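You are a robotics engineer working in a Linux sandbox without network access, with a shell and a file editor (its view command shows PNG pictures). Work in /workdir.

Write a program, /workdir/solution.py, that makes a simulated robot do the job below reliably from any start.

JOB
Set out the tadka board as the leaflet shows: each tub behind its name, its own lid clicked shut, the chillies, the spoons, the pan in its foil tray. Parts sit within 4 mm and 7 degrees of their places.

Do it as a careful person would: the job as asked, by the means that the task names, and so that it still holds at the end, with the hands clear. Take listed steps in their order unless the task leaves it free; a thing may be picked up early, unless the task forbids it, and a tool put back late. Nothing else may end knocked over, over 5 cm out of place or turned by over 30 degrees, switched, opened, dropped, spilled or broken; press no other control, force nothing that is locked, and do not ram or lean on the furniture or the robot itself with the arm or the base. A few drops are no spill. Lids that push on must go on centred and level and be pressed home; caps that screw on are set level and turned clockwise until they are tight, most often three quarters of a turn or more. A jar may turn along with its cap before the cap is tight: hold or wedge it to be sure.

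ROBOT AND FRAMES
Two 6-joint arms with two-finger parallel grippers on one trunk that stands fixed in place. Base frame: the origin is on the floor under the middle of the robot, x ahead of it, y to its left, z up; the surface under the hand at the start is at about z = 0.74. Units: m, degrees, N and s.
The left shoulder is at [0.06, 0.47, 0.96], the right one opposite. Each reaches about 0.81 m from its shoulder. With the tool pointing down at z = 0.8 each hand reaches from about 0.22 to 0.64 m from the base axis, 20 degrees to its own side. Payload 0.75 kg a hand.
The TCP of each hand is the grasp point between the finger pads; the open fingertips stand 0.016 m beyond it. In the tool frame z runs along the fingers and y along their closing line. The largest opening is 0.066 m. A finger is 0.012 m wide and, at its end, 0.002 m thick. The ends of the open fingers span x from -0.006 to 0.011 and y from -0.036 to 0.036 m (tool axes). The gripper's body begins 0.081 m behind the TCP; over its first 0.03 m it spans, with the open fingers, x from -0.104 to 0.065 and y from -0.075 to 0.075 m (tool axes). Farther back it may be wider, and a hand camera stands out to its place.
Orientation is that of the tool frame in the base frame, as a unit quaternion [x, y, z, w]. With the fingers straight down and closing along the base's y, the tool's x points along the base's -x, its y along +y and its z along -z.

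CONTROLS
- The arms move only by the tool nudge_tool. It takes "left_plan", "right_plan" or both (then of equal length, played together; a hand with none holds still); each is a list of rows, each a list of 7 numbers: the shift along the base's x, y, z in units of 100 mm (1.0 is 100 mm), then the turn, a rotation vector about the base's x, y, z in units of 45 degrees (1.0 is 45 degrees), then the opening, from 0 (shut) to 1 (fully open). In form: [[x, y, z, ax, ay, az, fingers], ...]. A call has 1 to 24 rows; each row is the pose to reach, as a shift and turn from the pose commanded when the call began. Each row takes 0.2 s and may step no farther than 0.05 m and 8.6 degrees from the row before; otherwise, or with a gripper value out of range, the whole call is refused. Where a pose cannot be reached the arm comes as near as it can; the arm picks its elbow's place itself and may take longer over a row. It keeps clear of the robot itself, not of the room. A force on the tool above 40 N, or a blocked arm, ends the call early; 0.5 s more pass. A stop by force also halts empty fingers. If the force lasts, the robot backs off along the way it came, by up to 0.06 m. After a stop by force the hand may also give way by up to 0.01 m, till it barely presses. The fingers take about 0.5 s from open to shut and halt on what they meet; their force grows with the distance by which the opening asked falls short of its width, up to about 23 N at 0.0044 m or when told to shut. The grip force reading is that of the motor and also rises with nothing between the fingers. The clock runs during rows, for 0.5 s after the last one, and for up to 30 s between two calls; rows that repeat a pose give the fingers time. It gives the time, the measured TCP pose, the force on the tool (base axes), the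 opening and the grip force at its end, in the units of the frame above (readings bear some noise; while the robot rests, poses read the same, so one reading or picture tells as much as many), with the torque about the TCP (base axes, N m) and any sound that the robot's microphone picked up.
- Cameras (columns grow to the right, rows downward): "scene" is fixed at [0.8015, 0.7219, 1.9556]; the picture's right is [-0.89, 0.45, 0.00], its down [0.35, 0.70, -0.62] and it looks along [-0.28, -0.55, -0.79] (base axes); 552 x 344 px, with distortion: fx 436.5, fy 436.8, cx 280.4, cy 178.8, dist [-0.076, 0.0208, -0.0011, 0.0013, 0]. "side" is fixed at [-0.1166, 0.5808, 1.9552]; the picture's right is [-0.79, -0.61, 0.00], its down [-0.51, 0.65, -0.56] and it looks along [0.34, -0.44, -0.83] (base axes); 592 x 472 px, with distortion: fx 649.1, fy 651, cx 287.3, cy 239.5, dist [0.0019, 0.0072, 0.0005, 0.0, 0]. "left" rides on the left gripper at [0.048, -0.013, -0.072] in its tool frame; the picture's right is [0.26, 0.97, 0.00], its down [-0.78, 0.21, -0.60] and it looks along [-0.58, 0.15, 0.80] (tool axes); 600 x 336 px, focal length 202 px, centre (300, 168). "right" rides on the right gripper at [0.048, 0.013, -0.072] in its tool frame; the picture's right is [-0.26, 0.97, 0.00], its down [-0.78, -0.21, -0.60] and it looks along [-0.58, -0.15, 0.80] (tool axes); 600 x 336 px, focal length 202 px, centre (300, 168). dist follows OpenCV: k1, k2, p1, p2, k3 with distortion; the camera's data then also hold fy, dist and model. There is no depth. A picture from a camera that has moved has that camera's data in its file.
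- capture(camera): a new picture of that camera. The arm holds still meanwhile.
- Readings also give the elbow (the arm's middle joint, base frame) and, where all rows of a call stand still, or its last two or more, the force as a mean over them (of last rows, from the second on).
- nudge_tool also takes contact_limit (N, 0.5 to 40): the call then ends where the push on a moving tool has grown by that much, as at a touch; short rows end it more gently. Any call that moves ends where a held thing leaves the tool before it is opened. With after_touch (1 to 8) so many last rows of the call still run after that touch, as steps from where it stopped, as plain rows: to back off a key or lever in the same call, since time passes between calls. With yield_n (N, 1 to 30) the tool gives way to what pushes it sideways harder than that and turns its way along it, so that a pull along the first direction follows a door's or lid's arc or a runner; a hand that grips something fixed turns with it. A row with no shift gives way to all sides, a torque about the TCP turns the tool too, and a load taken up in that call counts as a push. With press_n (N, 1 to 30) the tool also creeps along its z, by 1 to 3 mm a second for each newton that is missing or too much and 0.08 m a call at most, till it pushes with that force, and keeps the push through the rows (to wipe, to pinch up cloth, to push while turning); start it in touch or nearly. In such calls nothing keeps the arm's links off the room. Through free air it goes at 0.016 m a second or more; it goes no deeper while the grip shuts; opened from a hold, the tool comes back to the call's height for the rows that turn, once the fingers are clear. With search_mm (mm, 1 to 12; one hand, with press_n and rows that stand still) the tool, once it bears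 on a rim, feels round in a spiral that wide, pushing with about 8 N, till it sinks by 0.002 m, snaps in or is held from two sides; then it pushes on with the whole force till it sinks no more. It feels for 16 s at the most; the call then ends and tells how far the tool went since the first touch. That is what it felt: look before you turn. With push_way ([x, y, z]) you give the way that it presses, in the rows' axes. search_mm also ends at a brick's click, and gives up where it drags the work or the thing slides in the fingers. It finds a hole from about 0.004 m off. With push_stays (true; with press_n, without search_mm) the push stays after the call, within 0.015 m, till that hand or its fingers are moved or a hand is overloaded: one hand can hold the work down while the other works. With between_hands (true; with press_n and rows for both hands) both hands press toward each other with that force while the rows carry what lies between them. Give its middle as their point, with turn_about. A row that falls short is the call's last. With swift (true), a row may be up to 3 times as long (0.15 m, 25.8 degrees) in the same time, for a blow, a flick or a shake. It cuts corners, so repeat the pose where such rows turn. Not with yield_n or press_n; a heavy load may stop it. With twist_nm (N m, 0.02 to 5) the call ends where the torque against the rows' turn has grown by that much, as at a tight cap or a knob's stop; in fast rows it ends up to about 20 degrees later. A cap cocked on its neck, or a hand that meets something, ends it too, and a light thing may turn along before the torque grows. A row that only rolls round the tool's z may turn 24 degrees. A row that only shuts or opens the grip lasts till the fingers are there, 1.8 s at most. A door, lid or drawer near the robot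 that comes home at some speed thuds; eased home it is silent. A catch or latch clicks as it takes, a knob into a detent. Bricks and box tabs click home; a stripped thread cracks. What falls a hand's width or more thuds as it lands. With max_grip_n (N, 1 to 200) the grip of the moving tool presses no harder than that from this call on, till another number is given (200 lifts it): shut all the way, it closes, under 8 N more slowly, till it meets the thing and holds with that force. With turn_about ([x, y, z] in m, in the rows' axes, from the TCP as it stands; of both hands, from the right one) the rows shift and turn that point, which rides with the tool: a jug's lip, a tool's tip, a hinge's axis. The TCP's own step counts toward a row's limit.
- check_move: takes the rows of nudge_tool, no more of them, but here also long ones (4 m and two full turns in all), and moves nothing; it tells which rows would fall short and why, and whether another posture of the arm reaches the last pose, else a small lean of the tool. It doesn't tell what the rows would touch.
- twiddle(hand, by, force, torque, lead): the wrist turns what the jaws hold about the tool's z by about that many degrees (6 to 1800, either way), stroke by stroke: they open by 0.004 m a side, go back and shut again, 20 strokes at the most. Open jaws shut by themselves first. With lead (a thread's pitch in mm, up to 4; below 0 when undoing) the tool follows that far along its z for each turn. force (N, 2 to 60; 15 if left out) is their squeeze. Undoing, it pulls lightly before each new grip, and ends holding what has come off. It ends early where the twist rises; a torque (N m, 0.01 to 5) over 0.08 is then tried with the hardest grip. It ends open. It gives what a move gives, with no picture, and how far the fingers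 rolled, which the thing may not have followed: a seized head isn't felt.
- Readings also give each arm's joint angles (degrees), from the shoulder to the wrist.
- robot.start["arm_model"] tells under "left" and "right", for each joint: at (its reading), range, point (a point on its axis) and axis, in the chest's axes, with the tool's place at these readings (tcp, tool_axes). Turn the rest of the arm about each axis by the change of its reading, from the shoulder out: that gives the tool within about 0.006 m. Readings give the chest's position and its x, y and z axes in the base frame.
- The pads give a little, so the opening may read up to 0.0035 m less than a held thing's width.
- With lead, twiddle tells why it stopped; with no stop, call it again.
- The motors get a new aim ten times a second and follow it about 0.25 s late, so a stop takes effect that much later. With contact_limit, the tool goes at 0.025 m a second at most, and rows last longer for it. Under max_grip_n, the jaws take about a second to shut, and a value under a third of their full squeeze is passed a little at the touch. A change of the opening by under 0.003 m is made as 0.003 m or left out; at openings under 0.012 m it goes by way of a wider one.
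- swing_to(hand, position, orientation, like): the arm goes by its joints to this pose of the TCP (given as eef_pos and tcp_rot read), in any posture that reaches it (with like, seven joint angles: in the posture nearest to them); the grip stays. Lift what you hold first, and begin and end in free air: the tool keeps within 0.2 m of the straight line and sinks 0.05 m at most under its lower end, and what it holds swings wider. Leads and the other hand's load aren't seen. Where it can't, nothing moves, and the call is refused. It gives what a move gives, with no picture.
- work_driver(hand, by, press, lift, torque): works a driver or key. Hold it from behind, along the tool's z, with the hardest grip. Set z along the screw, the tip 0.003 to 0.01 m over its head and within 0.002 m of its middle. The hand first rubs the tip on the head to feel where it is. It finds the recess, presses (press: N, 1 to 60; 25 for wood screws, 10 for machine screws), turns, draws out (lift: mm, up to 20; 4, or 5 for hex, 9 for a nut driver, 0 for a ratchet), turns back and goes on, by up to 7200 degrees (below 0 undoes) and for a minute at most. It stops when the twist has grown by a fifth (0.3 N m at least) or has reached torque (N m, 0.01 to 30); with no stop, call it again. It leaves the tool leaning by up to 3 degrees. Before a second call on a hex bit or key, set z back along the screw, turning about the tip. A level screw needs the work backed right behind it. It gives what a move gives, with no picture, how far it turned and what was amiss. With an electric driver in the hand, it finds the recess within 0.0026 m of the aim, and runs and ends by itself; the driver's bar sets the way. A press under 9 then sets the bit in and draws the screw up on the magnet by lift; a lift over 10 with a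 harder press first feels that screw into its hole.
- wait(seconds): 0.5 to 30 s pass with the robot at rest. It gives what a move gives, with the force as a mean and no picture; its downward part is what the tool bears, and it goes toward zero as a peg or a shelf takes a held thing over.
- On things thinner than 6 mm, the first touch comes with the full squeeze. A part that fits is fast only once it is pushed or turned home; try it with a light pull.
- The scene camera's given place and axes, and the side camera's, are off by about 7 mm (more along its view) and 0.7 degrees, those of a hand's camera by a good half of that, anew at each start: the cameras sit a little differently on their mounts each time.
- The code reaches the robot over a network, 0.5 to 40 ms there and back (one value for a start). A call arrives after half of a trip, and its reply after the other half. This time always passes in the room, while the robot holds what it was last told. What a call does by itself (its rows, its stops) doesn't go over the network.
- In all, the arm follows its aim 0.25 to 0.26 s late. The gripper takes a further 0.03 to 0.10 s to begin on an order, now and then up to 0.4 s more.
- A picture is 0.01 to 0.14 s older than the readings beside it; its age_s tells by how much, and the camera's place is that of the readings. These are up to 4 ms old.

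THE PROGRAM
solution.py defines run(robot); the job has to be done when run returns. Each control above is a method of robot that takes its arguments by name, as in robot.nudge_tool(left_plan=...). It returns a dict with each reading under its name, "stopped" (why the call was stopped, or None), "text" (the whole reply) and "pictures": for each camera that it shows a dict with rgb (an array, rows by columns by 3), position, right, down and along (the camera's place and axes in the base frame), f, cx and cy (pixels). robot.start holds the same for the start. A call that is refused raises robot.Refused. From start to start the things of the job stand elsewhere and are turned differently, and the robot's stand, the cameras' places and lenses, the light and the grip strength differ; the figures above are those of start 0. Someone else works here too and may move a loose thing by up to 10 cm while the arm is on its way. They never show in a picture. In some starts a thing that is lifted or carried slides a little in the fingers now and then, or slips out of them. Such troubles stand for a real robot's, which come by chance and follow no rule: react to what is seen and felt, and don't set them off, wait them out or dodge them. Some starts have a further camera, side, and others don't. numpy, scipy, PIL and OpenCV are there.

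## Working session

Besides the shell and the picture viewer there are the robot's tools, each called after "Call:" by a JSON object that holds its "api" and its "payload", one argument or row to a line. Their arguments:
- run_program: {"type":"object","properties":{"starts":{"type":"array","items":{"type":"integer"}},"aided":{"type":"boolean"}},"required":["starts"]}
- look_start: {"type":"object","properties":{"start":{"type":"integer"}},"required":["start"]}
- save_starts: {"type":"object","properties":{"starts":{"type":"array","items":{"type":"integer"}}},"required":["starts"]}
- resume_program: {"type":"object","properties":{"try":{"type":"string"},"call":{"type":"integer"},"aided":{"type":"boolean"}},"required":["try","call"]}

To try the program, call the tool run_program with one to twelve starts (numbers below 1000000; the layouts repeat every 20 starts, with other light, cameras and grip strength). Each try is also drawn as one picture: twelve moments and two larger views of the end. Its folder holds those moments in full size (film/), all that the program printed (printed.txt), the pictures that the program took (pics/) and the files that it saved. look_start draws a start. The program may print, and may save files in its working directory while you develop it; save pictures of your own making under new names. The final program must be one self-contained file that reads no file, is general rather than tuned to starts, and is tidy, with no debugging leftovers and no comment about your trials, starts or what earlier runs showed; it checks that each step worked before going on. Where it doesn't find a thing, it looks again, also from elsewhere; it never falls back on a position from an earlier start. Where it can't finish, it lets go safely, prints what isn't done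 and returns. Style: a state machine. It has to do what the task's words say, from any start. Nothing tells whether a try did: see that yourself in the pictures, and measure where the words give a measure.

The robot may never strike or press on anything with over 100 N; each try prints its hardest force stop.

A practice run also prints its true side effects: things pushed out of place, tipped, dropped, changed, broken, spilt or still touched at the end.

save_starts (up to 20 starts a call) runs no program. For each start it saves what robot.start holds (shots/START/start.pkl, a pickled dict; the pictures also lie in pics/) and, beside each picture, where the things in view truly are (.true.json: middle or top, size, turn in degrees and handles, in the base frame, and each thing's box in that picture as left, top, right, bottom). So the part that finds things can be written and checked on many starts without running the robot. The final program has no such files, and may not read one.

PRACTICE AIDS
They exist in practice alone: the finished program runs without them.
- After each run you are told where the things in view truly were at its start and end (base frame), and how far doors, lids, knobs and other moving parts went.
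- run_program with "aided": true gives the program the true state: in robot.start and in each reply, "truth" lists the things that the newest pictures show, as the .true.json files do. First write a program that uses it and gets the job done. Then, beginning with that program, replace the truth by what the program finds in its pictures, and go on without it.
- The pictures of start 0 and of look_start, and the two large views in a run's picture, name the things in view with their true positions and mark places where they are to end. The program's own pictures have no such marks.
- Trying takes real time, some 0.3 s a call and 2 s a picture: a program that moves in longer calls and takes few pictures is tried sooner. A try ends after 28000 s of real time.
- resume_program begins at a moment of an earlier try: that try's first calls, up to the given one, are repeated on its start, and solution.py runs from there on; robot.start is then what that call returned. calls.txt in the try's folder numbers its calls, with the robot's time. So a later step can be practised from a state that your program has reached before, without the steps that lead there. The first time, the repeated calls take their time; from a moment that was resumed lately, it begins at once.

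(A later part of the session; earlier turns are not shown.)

```bash
cd /workdir && cat src/60_job.py; cat dev/trace.py dev/build.py dev/p1.py dev/p3.py
```

```text
# ----------------------------------------------------------------------------------------------
# The job, as a state machine.
# ----------------------------------------------------------------------------------------------
class State(enum.Enum):
    SURVEY = "look over the table, calibrate the arms and find the things"
    BRING_BOARD = "slide the board to where both hands reach it well"
    CHOOSE = "take up the next part of the leaflet"
    FIND = "look for a part that is not where it was thought to be"
    PLAN = "choose the hand, the grasp and the way"
    APPROACH = "go over the part and look at it from close by"
    GRASP = "take the part"
    CARRY = "bring it over its place"
    SET_DOWN = "lower it into its place and let go"
    PRESS = "press a lid till it clicks"
    CHECK = "see that the part sits where it should"
    INSPECT = "look the whole board over"
    RECOVER = "come to a safe stand after a setback"
    FINISH = "take the hands away and report"
    END = "nothing more"


# Places of the right tool (x, y, z, heading, lean) that between them show its half of the table.
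LOOKOUTS = ((0.37, -0.11, 1.00, 20, 10), (0.43, -0.09, 0.94, 80, 15), (0.41, -0.15, 0.93, -20, 30),
            (0.47, -0.11, 0.93, 45, 25), (0.31, -0.33, 0.97, 0, 5), (0.42, -0.33, 0.96, 0, 15),
            (0.54, -0.33, 0.96, 0, 20), (0.51, -0.43, 0.96, 80, 15), (0.51, -0.27, 0.96, -70, 15),
            (0.55, -0.31, 0.96, 140, 5))
PARKED = (0.30, -0.40, 1.05, -20, 0)
PRESS_FORCES, PRESS_GAPE = (10, 16, 22, 28, 34), 20 * MM
NUDGES = np.array([(0, 0), (0, 1.2), (0, -1.2), (0, 2.4), (0, -2.4), (1.6, 0), (-1.6, 0), (0, 3.6), (0, -3.6)]) * MM
MOST_TRIES = 9


def mirrored(hand, x, y, z, heading, lean):
    side = -SIDES[hand]
    return pose((x, side * y, z), tool_rotation(side * heading * DEG, lean * DEG))


class Job:
    def __init__(self, robot):
        self.robot = robot
        self.calibration = Calibration(robot.start)
        self.arms = [Arm(robot, hand, self.calibration) for hand in SIDES]
        self.scene = Scene(self.calibration)
        self.part = self.transfer = self.held = self.taken = None
        self.tries = collections.Counter()

    def run(self):
        state = State.SURVEY
        while state is not State.END:
            try:
                state = getattr(self, state.name.lower())()
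            except (Setback, self.robot.Refused) as setback:
                print(f"Setback on trying to {state.value} ({self.part.name if self.part else 'board'}): {setback}")
                self.tries[State.RECOVER] += 1
                stuck = state is State.FINISH or self.tries[State.RECOVER] > 60
                state = State.END if stuck and state is State.FINISH else State.FINISH if stuck else State.RECOVER

    # Moving and looking -----------------------------------------------------------------------
    def way(self, arm, target, extra=()):
        carried = [] if self.held is None else [self.part]
        load = apply(self.held, self.part.load) if carried else ()
        solids = self.scene.supports() + self.scene.obstacles(*carried) + list(extra)
        return route(arm, arm.tool, target, solids, max(arm.width, arm.opening), load)

    def travel(self, arm, target, extra=()):
        way = self.way(arm, target, extra)
        if way is None:
            raise Setback("there is no clear way")
        arm.move(*way, stride=0.035 if self.held is None else 0.025)

    def park(self, *arms):
        for arm in arms:
            target = mirrored(arm.hand, *PARKED)
            if norm(arm.tool[:3, 3] - target[:3, 3]) > 0.03:
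                self.travel(arm, target)

    def take_turn(self, arm):
        """Gives the table to this arm, with its fingers open."""
        self.park(*(other for other in self.arms if other is not arm))
        arm.opening = FULL_OPENING

    def look(self, arm):
        view = arm.view(arm.picture(), arm.q)
        self.scene.watch_board(view)
        return view

    def look_at(self, point, heading, distance=0.2, leans=(20, 35, 5)):
        """A view of the point from as near this heading as the nearer hand can have it: a list of one or none."""
        arm = min(self.arms, key=lambda arm: norm(point - shoulder(arm.hand))) if self.transfer is None else self.transfer.arm
        self.take_turn(arm)
        for turn, lean in itertools.product((0, 20, -20, 40, -40, 60, -60), leans):
            tool = viewpoint(point, heading + turn * DEG, lean * DEG, distance)
            if slack(arm.joints(tool)) > 12 * DEG and self.way(arm, tool):
                self.travel(arm, tool)
                return [self.look(arm)]
        return []

    def overview(self):
        """For a part too large to be seen whole from where it is taken, a view from farther off."""
        if not self.part.large:
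            return []
        heading = heading_of(self.transfer.arm.hand, self.part.place @ self.transfer.grasp)
        return self.look_at(apply(self.part.place, 0.02 * UP), heading, 0.19, (10, 25, -5))

    def tour(self):
        """Views of the whole table, each time from somewhat other places."""
        self.tries[State.SURVEY] += 1
        offset = 0.03 * min(1, self.tries[State.SURVEY] - 1) * bearings(2.4 * self.tries[State.SURVEY])
        views = []
        for arm in sorted(self.arms, key=lambda arm: -norm(arm.tool[:3, 3] - mirrored(arm.hand, *PARKED)[:3, 3])):
            self.take_turn(arm)
            shots = []
            for lookout in LOOKOUTS:
                tool = shifted(mirrored(arm.hand, *lookout), offset)
                while slack(arm.joints(tool)) < 10 * DEG and tool[0, 3] > 0.3:
                    tool = shifted(tool, 0.01 * unit((shoulder(arm.hand) - tool[:3, 3]) * (1, 1, 0)))
                if self.way(arm, tool):
                    self.travel(arm, tool)
                    shots.append((arm.picture(), arm.q))
            if self.tries[State.SURVEY] == 1:
                arm.calibrate_mount([picture for picture, _ in shots])
            for shot in shots:
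                views.append(arm.view(*shot))
                self.scene.watch_board(views[-1])
        for view in views:
            view.camera = self.calibration.camera(view.hand, view.q)
        return views

    # Holding a part ---------------------------------------------------------------------------
    def holds(self):
        arm, girth = self.transfer.arm, self.part.girth
        return arm.opening == 0 and max(0.4 * girth, girth - 6 * MM) < arm.width < girth + 5 * MM

    def tool_for(self, height, nudge=(0.0, 0.0)):
        """The tool's pose with the held part this high over its target."""
        if not self.holds():
            raise Setback("it has slipped out")
        return self.scene.board.place @ shifted(self.transfer.target, (*nudge, height)) @ inverse(self.held)

    def see_held(self):
        """Looks how the part lies in the fingers now."""
        arm, part = self.transfer.arm, self.part
        part.place = arm.tool @ self.held
        view = self.look(arm)
        tool = arm.tool
        axes = np.kron(np.eye(2), tool[:3, :3])
        leeway = axes @ spread(np.array([1.2, 4, 1.2]) * DEG, np.array([3, 0.6, 3]) * MM) @ axes.T
        fit = fit_outline([view], part.shape, tool @ self.taken, leeway, apply(tool, FINGERTIP), 20, tries=3)
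        if fit.share > 0.6 and fit.seen > 12:
            self.held = inverse(tool) @ (part.read_label(fit.place, [view], []) if isinstance(part, Tub) else fit.place)

    def lower(self, nudge):
        """Lowers the part till it is in or stands on something; gives its height over its target."""
        arm, part = self.transfer.arm, self.part
        height = part.socket + 4 * MM
        reached = arm.tool[2, 3] - self.tool_for(0)[2, 3]
        while height > part.drop:
            step = 5 * MM if height > part.socket - 8 * MM else 1.0
            step, before = min(step, height - part.drop), reached
            height -= step
            arm.move(self.tool_for(height, nudge), stride=0.008, free=False)
            reached = arm.tool[2, 3] - self.tool_for(0)[2, 3]
            if step > 3 * MM and before - reached < 0.35 * step:
                break
        return reached

    def let_go(self, arm, gape):
        arm.set_opening(gape, rows=2)
        self.held = None
        self.calibration.loosen_board(0.5 * MM)
        arm.move(backed(arm.tool, 0.015), backed(arm.tool, STANDOFF), stride=0.02)

    # The states -------------------------------------------------------------------------------
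    def survey(self):
        views = self.tour()
        if self.scene.board.place is None:
            return State.SURVEY if self.tries[State.SURVEY] < 3 else State.FINISH
        self.scene.search_all(views)
        self.scene.fence_off()
        return State.CHOOSE

    def bring_board(self):
        self.tries[State.BRING_BOARD] += 1
        board, planner = self.scene.board, BoardPlanner(self.scene, self.arms)
        way = planner.way()
        grips = way and planner.grips(way)
        if not grips:
            self.tries[State.BRING_BOARD] = MOST_TRIES
            return State.CHOOSE
        grasps, way = grips
        self.take_turn(self.arms[0])
        for arm, grasp in zip(self.arms, grasps):
            arm.opening = FULL_OPENING
            self.travel(arm, backed(board.place @ grasp, STANDOFF))
            self.look(arm)
        if norm(twist_between(way[0], board.place)[3:]) > 8 * MM:
            return State.CHOOSE
        for arm, grasp in zip(self.arms, grasps):
            arm.set_opening(board.gape)
            arm.move(board.place @ grasp, stride=0.015, free=False)
            if not arm.settle(board.place @ grasp, 2.5 * MM, 3 * MM, tries=1):
                raise Setback("the fingers did not get round its wall")
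        for arm in self.arms:
            arm.set_opening(0.0, rows=2, max_grip_n=30)
            if arm.width < 3 * MM:
                raise Setback("the fingers missed its wall")
        grasps = [inverse(way[0]) @ arm.tool for arm in self.arms]
        move_together(self.arms, [np.array(way[1:]) @ grasp for grasp in grasps])
        for arm in self.arms:
            arm.relax()
        felt = blend(*(arm.tool @ inverse(grasp) for arm, grasp in zip(self.arms, grasps)), 0.5)
        self.calibration.loosen_board(8 * MM, felt)
        self.scene.board_moved(self.calibration.board)
        for arm in self.arms:
            arm.set_opening(board.gape, rows=2)
        for arm in self.arms:
            self.let_go(arm, board.gape)
            arm.set_opening(FULL_OPENING)
            self.look(arm)
        self.park(*self.arms[1:])
        self.look_at(board.place[:3, 3] + (0, 0.02, 0), -50 * DEG, 0.26)
        return State.CHOOSE

    def open_parts(self):
        """The parts of the leaflet's first unfinished step that can still be done."""
        for step in self.scene.steps:
            parts = [part for part in step if not part.done and self.tries[part] < MOST_TRIES
                     and (part.base is None or part.base.done)]
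            if parts:
                return parts
        return []

    def choose(self):
        self.transfer = self.part = None
        for thing in (*self.scene.parts, self.scene.holder):
            if thing.place is None and self.tries[thing, State.FIND] < 3:
                self.part = thing
                return State.FIND
        if self.tries[State.BRING_BOARD] < 5 and not any(part.done for part in self.scene.parts):
            return State.BRING_BOARD
        parts = self.open_parts()
        if not parts:
            return State.INSPECT
        self.part = min(parts, key=lambda part: self.tries[part, State.PLAN])
        if self.part.place is None:
            self.tries[self.part] = MOST_TRIES
            return State.CHOOSE
        return State.PLAN

    def find(self):
        thing = self.part
        self.tries[thing, State.FIND] += 1
        if thing.last_seen is not None:
            views, area = [], area_round(thing.last_seen, 0.15)
            for heading in (0, 70, -70):
                views += self.look_at(thing.last_seen, heading * DEG, 0.27)
            self.scene.search(thing, views, area)
            thing.last_seen = None
        else:
            self.scene.search_all(self.tour())
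        if thing.place is not None:
            self.tries[thing, State.FIND] = 0
        return State.CHOOSE

    def plan(self):
        self.tries[self.part, State.PLAN] += 1
        if self.tries[self.part] >= MOST_TRIES or self.tries[self.part, State.PLAN] > 3 * MOST_TRIES:
            self.tries[self.part] = MOST_TRIES
            return State.CHOOSE
        self.transfer = Planner(self.scene, self.arms, self.part).plan()
        if self.transfer is None:
            raise Setback("no grasp will do")
        return State.APPROACH

    def approach(self):
        arm, part, scene = self.transfer.arm, self.part, self.scene
        planned = part.place
        views = self.overview()
        self.take_turn(arm)
        self.travel(arm, backed(part.place @ self.transfer.grasp, STANDOFF))
        views.insert(0, self.look(arm))
        if not scene.refit(part, views):
            part.lose()
            return State.CHOOSE
        if not scene.check_neighbours(part, views[0]):
            return State.CHOOSE
        change = twist_between(planned, part.place)
        return State.PLAN if norm(change[3:]) > 8 * MM or norm(change[:3]) > 10 * DEG else State.GRASP

    def grasp(self):
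        arm, part, grasp = self.transfer.arm, self.part, self.transfer.grasp
        self.tries[part] += 1
        self.transfer.origin = inverse(self.scene.board.place) @ part.place
        tool = part.place @ grasp
        arm.set_opening(part.gape)
        arm.move(backed(tool, 0.022), tool, stride=0.015, free=False)
        if not arm.settle(tool, 1.6 * MM, 2 * MM, tries=2):
            raise Setback("the fingers did not get round it")
        arm.set_opening(0.0, rows=2, max_grip_n=part.squeeze)
        if not self.holds():
            raise Setback("the fingers missed it")
        off = twist_between(np.eye(4), inverse(arm.tool) @ tool) * (0, 1, 0, 1, 0, 1)
        self.held = self.taken = twisted(inverse(grasp), off, np.zeros(3))
        arm.sounds.clear()
        arm.move(raised(tool, 0.02), stride=0.012, free=False)
        return State.CARRY

    def carry(self):
        self.travel(self.transfer.arm, self.tool_for(self.part.socket + 0.016))
        return State.SET_DOWN

    def set_down(self):
        arm, part = self.transfer.arm, self.part
        for nudge in NUDGES:
            for _ in range(3):
                self.see_held()
                above = self.tool_for(part.socket + 4 * MM, nudge)
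                near = norm(twist_between(arm.tool, above)[3:]) < 3 * MM
                arm.settle(above)
                if near:
                    break
            if self.lower(nudge) < 5.5 * MM:
                part.place = arm.tool @ self.held
                part.place[2, 3] = (self.scene.board.place @ self.transfer.target)[2, 3]
                self.let_go(arm, part.gape)
                return State.CHECK
            arm.move(above, stride=0.008, free=False)
        raise Setback("it does not go in")

    def press(self):
        arm, lid = self.transfer.arm, self.part
        self.tries[lid] += 1
        top = apply(lid.place, lid.HEIGHT * UP)
        outward = math.atan2(*(top - shoulder(arm.hand))[1::-1])
        turns, leans = np.radians(list(itertools.product((0, 20, -20), (0, 10, 20, 30, 40, 50)))).T
        tools = np.array([pose(top, tool_rotation(outward + turn, lean)) @ pose(-FINGER_EDGES[1])
                          for turn, lean in zip(turns, leans)])
        scores = ease(arm, tools, PRESS_GAPE, [], self.scene.obstacles(lid, lid.base)) * np.exp(-turns ** 2 - leans)
        if not scores.any():
            raise Setback("the fingers can't get at it")
        tool = tools[scores.argmax()]
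        arm.opening = PRESS_GAPE
        self.travel(arm, raised(tool, 0.02))
        arm.settle(raised(tool, 6 * MM), 1 * MM, 2 * MM)
        arm.move(raised(tool, -3 * MM), stride=0.006, free=False)
        for force in PRESS_FORCES:
            arm.push_down(tool, force)
            if arm.clicked():
                break
        arm.move(tool, raised(tool, 0.02), backed(tool, STANDOFF), stride=0.02, free=False)
        self.calibration.loosen_board(1 * MM)
        lid.place = raised(lid.place, -2 * MM * arm.clicked())
        return State.CHECK

    def check(self):
        arm, part, scene = self.transfer.arm, self.part, self.scene
        arm.set_opening(FULL_OPENING)
        views = [self.look(arm)]
        views = self.overview() + views
        if not scene.refit(part, views):
            part.lose()
            return State.CHOOSE
        if not part.sits(scene.board.place, strict=self.tries[part] < 3):
            return State.PLAN
        if isinstance(part, Lid) and not arm.clicked():
            return State.PRESS if self.tries[part] < MOST_TRIES else State.CHOOSE
        part.done = True
        return State.CHOOSE

    def inspect(self):
        scene, board = self.scene, self.scene.board.place
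        views = []
        for x, y in ((0.074, -0.03), (0.074, 0.06), (-0.073, -0.07), (-0.073, 0.07)):
            views += self.look_at(apply(board, (x, y, 0.02)), yaw_of(board) + math.pi / 2, 0.2, (30, 45, 15))
        for part in scene.parts:
            if part.done:
                scene.refit(part, views)
        return State.FINISH

    def recover(self):
        part, transfer = self.part, self.transfer
        self.tries[part] += 1
        if self.held is not None:
            if self.holds() and transfer.target is not transfer.origin:
                transfer.target = transfer.origin
                return State.CARRY
            if self.holds():
                self.lower(NUDGES[0])
            part.place, self.held = transfer.arm.tool @ self.held, None
            part.lose()
        for arm in self.arms:
            if arm.tool[2, 3] < 0.9:
                arm.relax()
                self.let_go(arm, min(FULL_OPENING, max(arm.opening, arm.width + 10 * MM)))
        return State.CHOOSE

    def finish(self):
        for arm in self.arms:
            arm.opening = FULL_OPENING
            self.park(arm)
        return State.END


def run(robot):
    job = Job(robot)
    job.run()
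    missing = [part.name for step in job.scene.steps for part in step if not part.done]
    print("Not done: " + ", ".join(missing) if missing else "The tadka board is set out.")

# ---- development only: tracing -------------------------------------------------------------
import pickle, time, traceback, copy
_F=open('log.txt','w'); _SNAP=[]; _REC=[]; _J=[None]; _FITS=[]
np.set_printoptions(precision=1,suppress=True,linewidth=200)
def _log(*a): print(*a,file=_F,flush=True)
def _fmt(tw): return f"r{(tw[:3]/DEG).round(1)} s{(tw[3:]/MM).round(1)}"
def _wrap(cls,name,after):
    f=getattr(cls,name)
    def g(s,*a,**k):
        before=after(s,None,None,*a,**k); r=f(s,*a,**k); after(s,before if before is not None else True,r,*a,**k); return r
    setattr(cls,name,g)
_fo=fit_outline
def fit_outline(*a,**k):
    r=_fo(*a,**k); _FITS.append(r); del _FITS[:-4]; return r
def _state(name):
    f=getattr(Job,name)
    def g(s):
        R=s.robot; c=time.process_time()
        if name in('choose','plan'):
            k=s.robot; s.robot=None; [setattr(a,'robot',None) for a in s.arms]; _SNAP.append((len(R.log)-1,len(_REC),name,pickle.dumps(s.__dict__))); s.robot=k; [setattr(a,'robot',k) for a in s.arms]
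        if name!='choose': _log(f"{name.upper()} {s.part.name if s.part else ''} #{len(R.log)-1} t{max(a.reply['time'] for a in s.arms):.0f}")
        try: r=f(s)
        except Exception as e: _log('  !!',type(e).__name__,e); raise
        if name=='plan' and r is State.APPROACH:
            t=s.transfer; tl=s.part.place@t.grasp; m=twist_between(s.part.goal,t.target)
            _log(f"  {t.arm.hand} head {heading_of(t.arm.hand,tl)/DEG:.0f}->{heading_of(t.arm.hand,s.scene.board.place@t.target@t.grasp)/DEG:.0f} lean {180-tilt_of(tl)/DEG:.0f}{'' if tl[2,0]<=0 else 'neg'} off {norm(m[3:])/MM:.0f}mm {norm(m[:3])/DEG:.0f}d cpu {time.process_time()-c:.1f}")
        if name in('survey','find'): _log('  missing',[t.name for t in (*s.scene.parts,s.scene.holder,*s.scene.mats) if t.place is None],f'cpu {time.process_time()-c:.0f}')
        if name in('survey','bring_board') and s.scene.board.place is not None: b=s.scene.board.place; _log(f"  board {b[0,3]:.3f} {b[1,3]:.3f} {yaw_of(b)/DEG:.1f} cpu {time.process_time()-c:.0f}")
        if name=='grasp': _log(f"  w {s.transfer.arm.width/MM:.1f} g {s.transfer.arm.reply[s.transfer.arm.hand+'_grip_force']}")
        return r
    setattr(Job,name,g)
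for _n in State:
    if _n is not State.END: _state(_n.name.lower())
def _pic(s,b,r):
    if b is not None: j=_J[0]; _REC.append(dict(hand=s.hand,q=s.q.copy(),width=s.width,call=len(j.robot.log)-1,part=j.part.name if j.part else None,held=None if j.held is None else j.held.copy(),taken=j.taken))
_wrap(Arm,'picture',_pic)
def _look(s,b,r,arm):
    if b is not None: _REC[-1].update(camera=r.camera.copy(),tool=arm.tool,board=s.scene.board.place,places={t.name:t.place for t in (*s.scene.parts,s.scene.holder)})
_wrap(Job,'look',_look)
def _refit(s,b,r,thing,views):
    if b is None: _FITS.clear(); return thing.place
    d=twist_between(b,thing.place); m=twist_between(thing.goal,inverse(s.board.place)@thing.place)
    _log(f"  refit {thing.name} p{len(_REC)} {'ok' if r else 'FAIL'}",' '.join(f'{f.share:.2f}/{f.seen}' for f in _FITS),'change',_fmt(d),*(['miss',_fmt(m)] if s.on_board(thing.place) else []),f'doubt {thing.doubt/DEG:.0f}' if isinstance(thing,Tub) else '')
_wrap(Scene,'refit',_refit)
def _held(s,b,r):
    if b is not None: f=_FITS[-1]; d=twist_between(s.taken@pose(inverse(s.taken)[:3,:3]@(FINGERTIP-s.taken[:3,3])),s.held@pose(inverse(s.taken)[:3,:3]@(FINGERTIP-s.taken[:3,3]))); _log(f"  held p{len(_REC)} {f.share:.2f}/{f.seen}",_fmt(d),f"w {s.transfer.arm.width/MM:.1f} board {_FITS[-2].share:.2f}/{_FITS[-2].seen}",f'doubt {s.part.doubt/DEG:.0f}' if isinstance(s.part,Tub) else '')
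_wrap(Job,'see_held',_held)
def _lower(s,b,r,nudge):
    if b is not None: _log(f"  lower {nudge/MM} -> {r/MM:.1f}",_fmt(twist_between(s.tool_for(r),s.transfer.arm.tool)),s.transfer.arm.reply[s.transfer.arm.hand+'_contact_force'])
_wrap(Job,'lower',_lower)
def _push(s,b,r,contact,force):
    if b is not None: _log(f"  push {force}",_fmt(twist_between(contact,s.tool)),s.reply[s.hand+'_contact_force'],s.reply.get('heard') or '')
_wrap(Arm,'push_down',_push)
def _read(s,b,r,reply):
    if b is not None and (reply.get('stopped') or reply.get('heard') not in(None,'snap')): _log('  EVENT',s.hand,reply.get('stopped'),reply.get('heard'))
_wrap(Arm,'read',_read)
def _loosen(s,b,r,shift,place=None):
    if b is not None and shift>1.1*MM: _log(f'  loosen {shift/MM:.1f}')
_wrap(Calibration,'loosen_board',_loosen)
def _lose(s,b,r):
    if b is None and s.place is not None: _log('  LOST',s.name)
_wrap(Thing,'lose',_lose)
def _note(s,b,r,thing,views,area):
    if b is not None and _J[0].part is not None: _log('  search',thing.name,None if thing.place is None else (thing.place[:3,3]/MM).round(),'' if thing.place is None else f'tilt {tilt_of(thing.place)/DEG:.0f}')
_wrap(Scene,'search',_note)
_init=Job.__init__; _run=run
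def _newinit(s,robot):
    _init(s,robot); _J[0]=s
    if globals().get('RESUME'):
        import base64,zlib; d=pickle.loads(zlib.decompress(base64.b64decode(RESUME))); s.__dict__.update(d); s.robot=robot
        for a in s.arms: a.robot=robot
        Job.survey=lambda s: State.CHOOSE
Job.__init__=_newinit
def run(robot):
    R=Rec(robot); t0=time.time()
    try: _run(R)
    except Exception: _log(traceback.format_exc()); print(traceback.format_exc()[-600:])
    finally:
        _log(f'real {time.time()-t0:.0f}s'); R.dump(); pickle.dump(_REC,open('rec.pkl','wb')); pickle.dump(_SNAP,open('snap.pkl','wb'))
"""build.py [experiment.py]: joins src/*.py into dev/lib.py; solution.py = lib (+ harness + experiment)"""
import sys,glob
lib=''.join(open(f).read() for f in sorted(glob.glob('/workdir/src/*.py')))
open('/workdir/dev/lib.py','w').write(lib)
if len(sys.argv)>1:
    extra='' if sys.argv[1]=='final' else '\n'+open('/workdir/dev/harness.py').read()+'\n'+open(sys.argv[1]).read()
    open('/workdir/solution.py','w').write(lib+extra)
from util import *
class FakeRobot:
    def __init__(s,st): s.start=st
def world(s):
    st=shot(s); cal=Calibration(st); tr=shot_truth(s); cal.loosen_board(0,board_truth(tr)); sc=Scene(cal); sc.board.place=cal.board
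    arms=[Arm(FakeRobot(st),h,cal) for h in SIDES]; ch=list(sc.chillies)
    for t in tr:
        n=t['name']; w=n.split()
        th=ch.pop(0) if 'chilli' in n else next((p for p in sc.parts if p.name==n or (p.name.split()[0]==w[0] and p.name.split()[-1]==w[-1]) or (p.name=='pan' and 'pan' in n)),None)
        if th: th.place=truth_pose(t)
    sc.fence_off(); return sc,arms
def fractions(sc,arms,board):
    out=[]
    for p in sc.parts:
        if p.place is None or p.any_yaw: continue
        a=arms[int(p.centre[1]<0)]; T=np.array([g.tool for g in p.grasps]); W=np.exp([-g.cost for g in p.grasps]); out.append(freedom(a,board@p.goal@T)@W/W.sum())
    return np.array(out)
if __name__=='__main__':
  for s in range(20):
    sc,arms=world(s); b=sc.board.place; f=fractions(sc,arms,b); front=min(p.place[0,3]-p.body[0].half[0] for p in sc.parts if p.place is not None)
    print(s,b[:2,3].round(3),round(yaw_of(b)/DEG),f'front {front:.2f} min {f.min():.2f} geo {np.exp(np.log(f+.01).mean()):.2f}',f)
  sc,arms=world(0)
  for x in (.36,.39,.42,.45,.48,.51): print(x,' '.join(f"{fractions(sc,arms,pose((x,y,BOARD_TOP),rot_z(-90*DEG))).min():.2f}" for y in (-.08,-.05,-.02,0.01,.04,.07)))
from p1 import *
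for s in map(int,sys.argv[1:]):
    sc,arms=world(s)
    for m,c in zip(sc.mats,(np.mean([t.centre for t in sc.tubs],0)-[.075,0,0],np.mean([t.centre for t in [sc.pan,sc.foil,*sc.chillies,*sc.spoons] if tilt_of(t.place)<.3],0))): m.place=pose([c[0],c[1]+np.sign(c[1])*.02,TABLE])
    t0=time.time(); bp=BoardPlanner(sc,arms); w=bp.way(); t1=time.time(); g=w and bp.grips(w)
    print(s,f'front {bp.front:.2f}',w and (len(w),w[-1][:2,3].round(3),round(yaw_of(w[-1])/DEG)),g and (len(g[1]),[(x[:3,3]*1000).round() for x in g[0]]),f'{t1-t0:.1f} {time.time()-t1:.1f}')
    if g: sc.board.place=w[-1]
    out=[]
    for step in sc.steps:
        for p in step:
            if p.place is None: continue
            t0=time.time()
            for k in range(3):
                t=Planner(sc,arms,p).plan()
                if t is None: out.append(p.name+' NONE'); break
                p.place=sc.board.place@t.target
                if p.sits(sc.board.place,True): break
            if k or time.time()-t0>3: out.append(f'{p.name} x{k+1} {time.time()-t0:.0f}s')
    print('   ',out)
```

```bash
cd /workdir && cat dev/util.py dev/harness.py && cat > dev/p4.py <<'E'
from p1 import *
s=int(sys.argv[1])
sc,arms=world(s)
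for m,c in zip(sc.mats,(np.mean([t.centre for t in sc.tubs],0)-[.075,0,0],np.mean([t.centre for t in [sc.pan,sc.foil,*sc.chillies,*sc.spoons] if tilt_of(t.place)<.3],0))): m.place=pose([c[0],c[1]+np.sign(c[1])*.02,TABLE])
sc.board.place=pose((float(sys.argv[2]),float(sys.argv[3]),BOARD_TOP),rot_z(-90*DEG))
for p in sc.tubs+sc.lids: p.place=sc.board.place@p.goal
for p in sc.chillies+sc.spoons:
    print(p.name,(p.place[:3,3]*1000).round(),round(yaw_of(p.place)/DEG))
    for nm,pl in(('here',p.place),('goal',sc.board.place@p.goal)):
        for a in arms[:1] if p.place[1,3]>0 else arms[1:]:
            T=pl@p.tools; ob=sc.obstacles(p,p.base); g=gripper_points(p.gape)
            print('  ',nm,a.hand,'free',freedom(a,T).round(1))
            print('     room',(room_at(T,*g,ob)*1000).round(),'\n     back',(room_at(backed(T,.02),*g,ob)*1000).round(),'\n     up',(room_at(raised(T,.03),*g,ob)*1000).round(),'\n     open',(room_at(backed(T,STANDOFF),*gripper_points(FULL_OPENING),ob)*1000).round(),'\n     sup',(room_at(T,*g,sc.supports())*1000).round())
    p.place=sc.board.place@p.goal
E
python3 dev/build.py && cd dev && python3 p4.py 6 0.48 0.01
```

```text
import sys,os,glob,json,pickle,subprocess,time
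subprocess.run([sys.executable,'/workdir/dev/build.py'])
sys.path.insert(0,'/workdir/dev')
from lib import *
np.set_printoptions(precision=2,suppress=True,linewidth=170)
def shot(s): return pickle.load(open(f'/workdir/shots/{s}/start.pkl','rb'))
def shot_truth(s): return json.load(open(f'/workdir/shots/{s}/pics/000_scene.true.json'))['things']
def cam_pose(c): return pose(c['position'],Rotation.from_matrix(np.array([c['right'],c['down'],c['along']]).T).as_matrix())
def read_pose(h,r): return pose(r[h+'_eef_pos'],Rotation.from_quat(r[h+'_tcp_rot']).as_matrix())
def board_truth(t):
    b=[x for x in t if 'board' in x['name']][0]; return pose([*b['centre'][:2],0.766],rot_z(b['yaw']*DEG))
def captures(run):
    """yields (file, camera name, picture, last readings, truth) for each capture of a run"""
    L=pickle.load(open(f'/workdir/runs/{run}/log.pkl','rb')); fs=[f for f in sorted(glob.glob(f'/workdir/runs/{run}/pics/*.png'),key=lambda f:int(os.path.basename(f).split('_')[0])) if not os.path.basename(f).startswith('000_')]
    last=L[0][2]; k=0
    for n,a,r in L[1:]:
        if 'left_eef_pos' in r: last=r
        if n=='capture':
            c=a['camera']; p=dict(r['pictures'][c]); f=fs[k]; k+=1; assert c in f,(f,c)
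            p['rgb']=cv2.imread(f)[...,::-1].copy(); yield os.path.basename(f)[:-4],c,p,last,r.get('truth')
def save(n,im): cv2.imwrite(f'/workdir/view/{n}.png',np.ascontiguousarray(np.clip(im,0,255).astype(np.uint8)[...,::-1]))
def canvas(view,k=1.5,gamma=1.0):
    im=(255*(view.rgb/255)**gamma).astype(np.uint8); return cv2.resize(im,None,fx=k,fy=k,interpolation=cv2.INTER_CUBIC)
def dots(im,uv,k=1.5,col=(0,255,0),r=1):
    for u in np.atleast_2d(uv): cv2.circle(im,tuple(np.rint((u+.5)*k-.5).astype(int).tolist()),r,col,-1)
def text(im,t,y=14): cv2.putText(im,t,(3,y),0,.45,(0,0,0),3); cv2.putText(im,t,(3,y),0,.45,(255,255,0),1)
def sheet(n,ims,cols):
    H=max(i.shape[0] for i in ims);W=max(i.shape[1] for i in ims)
    ims=[cv2.copyMakeBorder(i,0,H-i.shape[0],0,W-i.shape[1],0) for i in ims]
    while len(ims)%cols: ims.append(np.zeros_like(ims[0]))
    save(n,np.vstack([np.hstack(ims[i:i+cols]) for i in range(0,len(ims),cols)]))
def readq(h,r):
    a=np.radians(r[h+'_joint angles'])[[0,1,3,4,5,6]]
    return a*[-1,1,1,-1,1,-1] if h=='left' else a
def plot(series,w=300,h=200,title='',ylim=None,marks=True):
    im=np.full((h,w,3),255,np.uint8); cols=[(0,0,255),(255,0,0),(0,160,0),(200,120,0),(150,0,200),(0,0,0)]
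    series=[np.c_[np.arange(len(s)),s] if np.ndim(s)==1 else np.array(s) for s in series]; a=np.vstack(series); lo,hi=a.min(0),a.max(0)+1e-9
    if ylim: lo[1],hi[1]=ylim
    for s,c in zip(series,cols):
        p=np.rint(((s-lo)/(hi-lo)*[1,-1]+[0,1])*[w-10,h-24]+[5,18]).astype(np.int32)
        if marks!='only': cv2.polylines(im,[p],False,c)
        if marks:
            for u in p: cv2.circle(im,tuple(u.tolist()),1,c,-1)
    cv2.putText(im,f'{title} [{lo[1]:.2f},{hi[1]:.2f}]',(3,12),0,.4,(0,0,0)); cv2.rectangle(im,(0,0),(w-1,h-1),(180,180,180)); return im
def load_cal(run):
    rec,state,cov,mounts=pickle.load(open(f'/workdir/runs/{run}/rec.pkl','rb'))
    cal=Calibration.__new__(Calibration); cal.state,cal.covariance,cal.mounts=state,cov,mounts; return rec,cal
def refine_shape(items,x0,sd,reaches=(8,6,4,3,2,1.5),thr=.04,quiet=False):
    """items(x) -> list of (view, outline in world, keep-mask or None). Gauss-Newton on edge offsets."""
    x=np.array(x0,float); sd=np.array(sd,float)
    for reach in reaches:
        base=items(x); J=[];r=[];A=[]
        for v,o,k in base:
            off,ac=find_edges(v,o,reach); ok=np.isfinite(off)&v.shows(v.project(o.points))&(True if k is None else k); A.append((ok,ac,v.project(o.points))); r.append(off[ok])
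        r=np.concatenate(r)
        for i in range(len(x)):
            d=np.zeros(len(x)); d[i]=sd[i]*1e-3+1e-12
            J.append(np.concatenate([(((v.project(o.points)-p)*ac).sum(1))[ok] for (v,o,_),(ok,ac,p) in zip(items(x+d),A)])/1e-3)
        J=np.array(J).T; u=(x-x0)/sd; s=np.zeros(len(x)); sc=max(.4,reach/4)
        for _ in range(6):
            e=r-J@s; W=J.T/(1+(e/sc)**2)/(4*sc*sc); H=W@J+np.eye(len(x)); s=np.linalg.solve(H,W@r-u)
        x=x+s*sd
    if not quiet: print('n',len(r),'median |e|',np.median(abs(e)).round(3),'in .8',(abs(e)<.8).mean().round(2))
    return x,np.sqrt(np.diag(np.linalg.inv(H)))*sd
def views(run,tag=None):
    rec,cal=load_cal(run); out=[]
    for r,c in zip(rec,captures(run)):
        if tag is None or r[0]==tag:
            v=View(c[2],cal.camera(r[1],r[2]),r[1],r[2]); v.tool=cal.tool(r[1],r[2]); v.name=c[0]; v.truth=c[4]; cover_fingers(v,v.tool,r[3]); out.append(v)
    return out
def upright(im): return np.ascontiguousarray(im[::-1,::-1])
def closeup(v,p,size,px=400,gamma=.8,up=UP):
    """a virtual camera aimed at p; returns the picture and a function that projects into it"""
    p=np.array(p,float); z=unit(p-v.eye); x=unit(np.cross(z,up)); y=np.cross(z,x); f=px*norm(p-v.eye)/size; R=np.array([x,y,z]).T
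    g=(np.stack(np.meshgrid(np.arange(px),np.arange(px)),-1)-px/2)/f; P=v.eye+np.concatenate([g,np.ones((px,px,1))],-1)@R.T
    im=(255*(v.sample(v.rgb,v.project(P),cv2.INTER_CUBIC,cv2.BORDER_CONSTANT).clip(0,255)/255)**gamma).astype(np.uint8)
    def proj(Q): l=(np.asarray(Q)-v.eye)@R; return l[...,:2]/l[...,2:]*f+px/2
    return im,proj
def planeview(v,T,x0,x1,y0,y1,k=4,gamma=.8,grid=10):
    """the picture laid on the xy plane of T (mm), y up"""
    X,Y=np.meshgrid(np.arange(x0*k,x1*k)/k,np.arange(y1*k,y0*k,-1)/k); P=apply(T,np.stack([X,Y,0*X],-1)*MM)
    im=(255*(np.clip(v.sample(v.rgb,v.project(P),cv2.INTER_CUBIC,cv2.BORDER_CONSTANT),0,255)/255)**gamma).astype(np.uint8)
    if grid:
        o=im.copy()
        for t in range(-400,400,grid):
            c=(255,0,0) if t%50==0 else (0,200,0); cv2.line(o,(int((t-x0)*k),0),(int((t-x0)*k),9999),c); cv2.line(o,(0,int((y1-t)*k)),(9999,int((y1-t)*k)),c)
        im=cv2.addWeighted(im,.75,o,.25,0)
        for t in range(-400,400,50): cv2.putText(im,str(t),(int((t-x0)*k),12),0,.4,(0,0,255)); cv2.putText(im,str(t),(2,int((y1-t)*k)),0,.4,(0,0,255))
    return im
COL=dict(ghee='yellow',hing='green',cumin='red',mustard='black',garlic='white',turmeric='blue')
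def make(name):
    if 'tub' in name: return Tub(COL[name.split()[0]])
    if 'lid' in name: return Lid(Tub(name.split()[0]))
    if 'chilli' in name: return Chilli(name,GROOVES[0])
    if 'spoon' in name: return Spoon(name,*dict(large=(SLOTS[0],129.7,20.7,15),medium=(SLOTS[1],117.6,14.4,10.3),small=(SLOTS[2],106.2,9,6))[name.split()[0]])
    if 'foil' in name: return Foil()
    if 'pan' in name: return Pan(Foil())
def truth_pose(t):
    c=np.array(t['centre']); R=rot_z(t['yaw']*DEG); n=t['name']
    if 'spoon' in n:
        if t['tilt']>45: R=R@rot_x(-t['tilt']*DEG)
        return pose(c-R@[0,t['size'][1]/2-.001,t['size'][2]/2],R)
    return pose(c-R@[.0475 if 'pan' in n else 0,0,t['size'][2]/2],R)
def overlay(v,th,place,size,px=300,solids=()):
    c=apply(place,np.vstack(th.clouds).mean(0) if not isinstance(th,Pan) else [.04,0,.03]); im,proj=closeup(v,c,size,px)
    o=th.shape(apply(inverse(place),v.eye)).placed(place); o=o[v.sees(o.points,solids)]
    if len(o):
        off,_=find_edges(v,o,1.5)
        for p,e in zip(proj(o.points),off): cv2.circle(im,tuple(np.rint(p).astype(int).tolist()),1,(0,255,0) if abs(e)<.9 else (255,0,255),-1)
    return im
def fit_shape(items,x0,sd,reaches=(6,4,3,2,1.5),thr=.04):
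    """items(x) -> list of (view, outline in world); counts may vary with x"""
    x=np.array(x0,float); x0=x.copy(); sd=np.array(sd,float)
    for reach in reaches:
        M=[]
        for v,o in items(x):
            o=o[v.sees(o.points)]; off,ac=find_edges(v,o,reach); ok=np.isfinite(off); M.append((v.project(o.points)+off[:,None]*ac)[ok])
        def res(x):
            r=[]
            for (v,o),m in zip(items(x),M):
                if not len(m): continue
                p,n=v.normals(o); j=((m[:,None]-p)**2).sum(-1).argmin(1); r.append(((m-p[j])*n[j]).sum(1))
            return np.concatenate(r)
        r=res(x); J=np.array([np.clip(res(x-d)-res(x+d),-1,1)/.1 for d in np.diag(sd*.05)]).T
        u=(x-x0)/sd; s=np.zeros(len(x)); sc=max(.4,reach/4)
        for _ in range(6):
            e=r-J@s; W=J.T/(1+(e/sc)**2)/(4*sc*sc); H=W@J+np.eye(len(x)); s=np.linalg.solve(H,W@r-u)
        x=x+s*sd
    print('n',len(r),'median |e|',np.median(abs(e)).round(3),'in .9',(abs(e)<.9).mean().round(2))
    return x,np.sqrt(np.diag(np.linalg.inv(H)))*sd
def seen_as(v,shape,place): return (v,shape(apply(inverse(place),v.eye)).placed(place))
def near_views(V,p,d,n=9): return sorted([v for v in V if v.shows(v.project(p)) and norm(v.eye-p)<d],key=lambda v:norm(v.eye-p))[:n]
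def pics(run,ns,name='p',cols=3,k=1.0,gamma=.8,crop=None):
    C=list(captures(run)); ims=[]
    for n in ns:
        im=upright((255*(C[n-1][2]['rgb']/255)**gamma).astype(np.uint8))
        if crop: im=im[crop[1]:crop[3],crop[0]:crop[2]]
        im=cv2.resize(im,None,fx=k,fy=k,interpolation=cv2.INTER_CUBIC); text(im,str(n)); ims.append(im)
    sheet(name,ims,cols)
import pickle, time, numpy as np
class Rec:
    """logs calls and replies; pictures are stored by the runner itself"""
    def __init__(s,robot):
        s._r=robot; s.start=robot.start; s.Refused=robot.Refused; s.log=[('start',{},s.strip(robot.start))]
    def strip(s,r):
        r=dict(r); r['pictures']={k:{a:b for a,b in v.items() if a!='rgb'} for k,v in r.get('pictures',{}).items()}; return r
    def __getattr__(s,n):
        f=getattr(s._r,n)
        def call(**k):
            r=f(**k); s.log.append((n,k,s.strip(r))); return r
        return call
    def dump(s): pickle.dump(s.log,open('log.pkl','wb'))
left chilli [499. 239. 749.] -99
   here left free [1. 1. 1. 1. 1. 1. 1. 1. 1. 1. 1. 1. 1. 1.]
     room [-3. -3. -3.  0.  3.  5. -4. -4.  2. -1. -3. -2. -4. -3.] 
     back [ 4.  5.  8. 11. 13. 15.  2. 14. 12.  9.  7.  5.  4.  5.] 
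     up [ 6. 10. 13. 15. 16. 17. 17. 17. 16. 14. 13. 10.  8.  6.] 
     open [ 6. 10. 13. 13. 13. 14. 13. 13. 13. 12.  9.  6.  6.  8.] 
     sup [3. 4. 3. 2. 2. 1. 0. 3. 4. 3. 2. 2. 1. 0.]
   goal left free [-0.  -0.   0.8  1.   1.   1.   0.8  1.   1.   1.  -0.  -0.  -0.  -0. ]
     room [ 7. 24. 38. 47. 53. 53. 43. 49. 55. 42. 33. 21. 10.  0.] 
     back [16. 32. 47. 55. 62. 66. 55. 63. 60. 51. 42. 31. 19.  7.] 
     up [31. 43. 51. 54. 55. 57. 57. 56. 55. 53. 50. 44. 35. 24.] 
     open [27. 44. 59. 68. 76. 73. 63. 71. 71. 59. 50. 41. 30. 19.] 
     sup [5. 6. 5. 4. 4. 3. 2. 5. 6. 5. 4. 4. 3. 2.]
middle chilli [552. 238. 749.] -90
   here left free [-0.   1.   1.   1.   1.   1.   1.   1.   1.   1.   1.   0.9 -0.  -0. ]
     room [-17.  17.  16.  16.  15.  13.  -4.   5.  16.  16.  17.  12.   1.  -7.] 
     back [-4. 27. 26. 26. 25. 24. 11. 22. 25. 27. 28. 23.  4. -5.] 
     up [ 8. 32. 32. 31. 31. 28. 25. 26. 31. 32. 32. 32. 18.  0.] 
     open [22. 36. 33. 32. 32. 32. 28. 32. 32. 33. 33. 38. 30.  8.] 
     sup [3. 4. 3. 2. 2. 1. 0. 3. 4. 3. 2. 2. 1. 0.]
   goal left free [-0.  -0.  -0.   0.9  1.   1.   1.   1.   1.  -0.  -0.  -0.  -0.  -0. ]
     room [6. 8. 9. 8. 7. 7. 7. 7. 7. 9. 8. 7. 7. 0.] 
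     back [16. 19. 19. 18. 17. 16. 16. 17. 18. 19. 18. 17. 17.  7.] 
     up [26. 27. 26. 26. 25. 25. 24. 26. 27. 26. 26. 25. 25. 24.] 
     open [27. 41. 42. 41. 38. 35. 32. 36. 41. 42. 41. 38. 30. 19.] 
     sup [5. 6. 5. 4. 4. 3. 2. 5. 6. 5. 4. 4. 3. 2.]
right chilli [604. 238. 749.] -81
   here left free [-0.  -0.   0.6  1.   1.   1.   1.   1.   1.   0.8 -0.  -0.  -0.  -0. ]
     room [-10. -11. -17. -17. -17. -13. -12. -11. -17. -16. -16. -12.  -3. -14.] 
     back [ -4. -11. -15. -15. -16. -10. -10. -10. -15. -14. -14.  -9.   4. -15.] 
     up [  7. -12. -15. -15. -14. -11. -10.  -9. -14. -14. -15. -12.  -0.  -1.] 
     open [16. -1. -1. -1.  2.  5. -2. -1.  1. -2. -2. -2. 13.  8.] 
     sup [3. 4. 3. 2. 2. 1. 0. 3. 4. 3. 2. 2. 1. 0.]
   goal left free [-0.  -0.  -0.  -0.   0.9  1.   1.   1.   0.6 -0.  -0.  -0.  -0.  -0. ]
     room [4. 8. 9. 8. 7. 6. 5. 6. 7. 9. 8. 7. 5. 0.] 
     back [14. 19. 19. 18. 17. 16. 14. 16. 18. 19. 18. 17. 16.  7.] 
     up [25. 27. 26. 26. 25. 24. 20. 21. 26. 26. 26. 25. 25. 22.] 
     open [19. 29. 28. 23. 19. 16. 13. 16. 22. 29. 33. 26. 20. 13.] 
     sup [5. 6. 5. 4. 4. 3. 2. 5. 6. 5. 4. 4. 3. 2.]
large spoon [668. 265. 753.] -90
   here left free [ 1.   0.7  0.3  0.3  0.5  1.   0.7  0.4  0.3  0.5  0.   0.  -0.  -0. ]
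     room [  2.   5.  11.  16.  14.   8.   9.  11.  16.  19.  11.  -9. -20. -21.] 
     back [ 12.  16.  22.  27.  19.  16.  18.  22.  27.  29.  12.  -6. -21. -21.] 
     up [ 14.  14.  15.  16.  19.  19.  19.  19.  20.  21.  22. -12. -17. -12.] 
     open [ 18.  23.  27.  32.  35.  19.  23.  28.  33.  37.  19.  -4. -18. -21.] 
     sup [ 50.  49.  49.  45.  28.  63.  62.  62.  58.  41.  16.  -9. -45. -92.]
   goal left free [ 1.   1.   0.9  0.9  1.   1.   1.   0.9  0.9  1.   0.   0.   0.  -0. ]
     room [ 12.  11.  11.  11.  12.  25.  24.  24.  24.  25.   1.  -5. -10. -10.] 
     back [ 29.  27.  26.  23.  21.  42.  40.  39.  36.  34.  14.  -4. -10.  -9.] 
     up [ 42.  41.  41.  41.  42.  55.  54.  54.  54.  55.  31.   7. -12.  -9.] 
     open [57. 55. 53. 49. 46. 70. 67. 64. 60. 56. 42. 20. -4. -7.] 
     sup [ 48.  47.  47.  43.  26.  61.  60.  60.  56.  39.  14. -11. -30. -77.]
medium spoon [668. 369. 753.] -90
   here left free [ 0.8  0.3 -0.  -0.   0.   0.8  0.4 -0.  -0.   0.  -0.  -0.  -0.  -0. ]
     room [  2.   5.  11.  16.   1.   7.   9.  11.  16.  14. -11. -36. -25. -21.] 
     back [ 12.  16.  22.  27.   9.  16.  18.  22.  27.  22.  -7. -37. -32. -22.] 
     up [ 14.  14.  15.  16.  19.  19.  19.  19.  20.  21.  19.  -6. -28. -24.] 
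     open [ 18.  22.  27.  32.  22.  19.  23.  28.  33.  35.  -2. -35. -33. -25.] 
     sup [ 49.  49.  49.  45.  27.  62.  62.  62.  58.  40.  16. -10. -45. -93.]
   goal left free [ 0.7  1.   1.   1.   1.   0.6  1.   1.   1.   1.   0.   0.  -0.  -0. ]
     room [ -4.   1.   6.  11.  12.  -4.  -1.   3.   5.   8.   1.  -5. -10. -12.] 
     back [ 5. 10. 15. 20. 21.  5. 10. 13. 16. 20. 14. -4. -9. -9.] 
     up [ -4.  -1.   2.   5.   7.  -3.  -1.   2.   5.   7.   9.   7. -12.  -9.] 
     open [17. 21. 26. 32. 36. 17. 23. 28. 32. 36. 33.  8. -4. -9.] 
     sup [ 48.  47.  47.  43.  26.  61.  60.  60.  56.  39.  14. -11. -30. -77.]
small spoon [667. 317. 753.] -90
   here left free [ 0.9  0.5  0.   0.   0.5  1.   0.5  0.   0.   0.4  0.  -0.  -0.  -0. ]
     room [ 48.  46.  36.  19.   1.  58.  57.  49.  32.  14. -10. -36. -24. -21.] 
     back [ 55.  53.  49.  30.  10.  66.  64.  61.  43.  23.  -7. -37. -31. -21.] 
     up [ 71.  71.  66.  49.  31.  81.  81.  79.  62.  44.  20. -12. -27. -25.] 
     open [ 68.  64.  59.  47.  22.  81.  77.  72.  60.  35.  -2. -33. -29. -24.] 
     sup [ 50.  49.  49.  45.  28.  63.  62.  62.  58.  41.  16.  -9. -45. -92.]
   goal left free [-0.   0.   0.9  1.   1.  -0.   0.   0.9  1.   1.   0.  -0.  -0.  -0. ]
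     room [ -4.   1.   4.   9.  10.  -4.  -1.   1.   5.   8.   1.  -5. -23. -19.] 
     back [  5.   9.  14.  20.  13.   5.   9.  12.  16.  19.  10.  -6. -18. -21.] 
     up [ -4.  -1.   1.   4.   5.  -0.  -0.   1.   4.   5.   7.   2. -12.  -9.] 
     open [ 15.  19.  24.  29.  25.  17.  23.  27.  30.  34.  13. -12. -16. -16.] 
     sup [ 48.  47.  47.  43.  26.  61.  60.  60.  56.  39.  14. -11. -30. -77.]
```

```bash
cd /workdir/dev && cat > p5.py <<'E'
from p1 import *
sc,arms=world(6)
sc.board.place=pose((.48,.01,BOARD_TOP),rot_z(-90*DEG))
for p in sc.tubs+sc.lids+sc.chillies+sc.spoons[:1]: p.place=sc.board.place@p.goal
p=sc.spoons[1]; T=(sc.board.place@p.goal@p.tools)[0]; pts,need=gripper_points(p.gape); W=apply(T,pts)
for th in (*sc.parts,sc.board):
    if th is p: continue
    for k,s in enumerate(th.solids()):
        d=s.distance(W)-need
        if d.min()<.01: print(th.name,k,d.min()*1000,pts[d.argmin()]*1000,s.size*1000,s.place[:3,3]*1000,W[d.argmin()]*1000)
E
python3 p5.py; for s in 0 1 2 3 4 5 6 7 8 9 10 11 12 13 14 15 16 17 18 19; do python3 - <<E
import json
t=json.load(open('/workdir/shots/$s/pics/000_scene.true.json'))['things']
print($s,' '.join(f"{x['name'][:2]}({x['centre'][0]*1000:.0f},{x['centre'][1]*1000:.0f},{x['yaw']:.0f})" for x in t if 'chilli' in x['name'] or 'spoon' in x['name']))
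E
done
```

```text
large spoon 0 7.534732798125246 [-14.44  30.74 -22.7 ] [12.   2.  89.3] [594.  129.1 768. ] [593.04 111.84 859.94]
large spoon 1 -3.7987135265419076 [-14.44  30.74 -22.7 ] [41.4  14.92 41.4 ] [600.76 129.1  856.3 ] [593.04 111.84 859.94]
0 la(573,240,-85) me(561,344,-85) sm(563,292,-85) wh(401,198,-94) wh(453,203,-85) wh(505,207,-76)
1 la(609,313,-92) me(610,417,-92) sm(606,366,-92) wh(433,294,-101) wh(485,291,-92) wh(538,289,-83)
2 la(626,305,-85) me(614,408,-85) sm(617,356,-85) wh(454,263,-94) wh(506,267,-85) wh(559,272,-76)
3 la(617,270,-88) me(611,374,-88) sm(610,322,-88) wh(443,238,-97) wh(495,239,-88) wh(548,241,-79)
4 la(563,216,-93) me(566,320,-93) sm(561,269,-93) wh(387,199,-102) wh(439,196,-93) wh(491,193,-84)
5 la(576,284,-89) me(571,388,-89) sm(570,336,-89) wh(401,255,-98) wh(454,255,-89) wh(506,256,-80)
6 la(674,265,-90) me(672,369,-90) sm(669,317,-90) wh(499,239,-99) wh(552,238,-90) wh(604,238,-81)
7 la(556,291,-88) me(550,395,-88) sm(549,343,-88) wh(382,259,-97) wh(434,260,-88) wh(487,262,-79)
8 la(567,215,-94) me(572,319,-94) sm(566,267,-94) wh(390,202,-103) wh(443,198,-94) wh(495,194,-85)
9 la(622,219,-94) me(625,323,-94) sm(620,271,-94) wh(446,203,-103) wh(498,199,-94) wh(555,190,117)
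10 la(679,189,-87) me(670,293,-87) sm(671,241,-87) wh(505,153,-96) wh(558,155,-87) wh(610,158,-78)
11 la(559,217,-88) me(553,320,-88) sm(553,268,-88) wh(386,183,-97) wh(438,185,-88) wh(491,187,-79)
12 la(654,281,-90) me(651,385,-90) sm(649,333,-90) wh(479,253,-99) wh(532,253,-90) wh(584,253,-81)
13 la(580,288,-89) me(574,392,-89) sm(573,340,-89) wh(405,258,-98) wh(458,259,-89) wh(510,260,-80)
14 la(569,281,-84) me(556,385,-84) sm(559,333,-84) wh(398,237,-93) wh(450,242,-84) wh(502,247,-75)
15 la(694,278,-78) me(571,388,-92) sm(567,336,-92) wh(395,263,-101) wh(447,261,-92) wh(500,259,-83)
16 la(552,276,-91) me(551,380,-91) sm(548,328,-91) wh(377,252,-100) wh(429,251,-91) wh(482,250,-82)
17 la(621,260,-87) me(612,364,-87) sm(612,312,-87) wh(448,223,-96) wh(510,220,-98) wh(552,229,-78)
18 la(566,266,-89) me(562,370,-89) sm(561,318,-89) wh(392,236,-98) wh(445,237,-89) wh(497,238,-80)
19 la(581,171,-88) me(575,275,-88) sm(574,223,-88) wh(407,138,-97) wh(460,140,-88) wh(512,142,-79)
```

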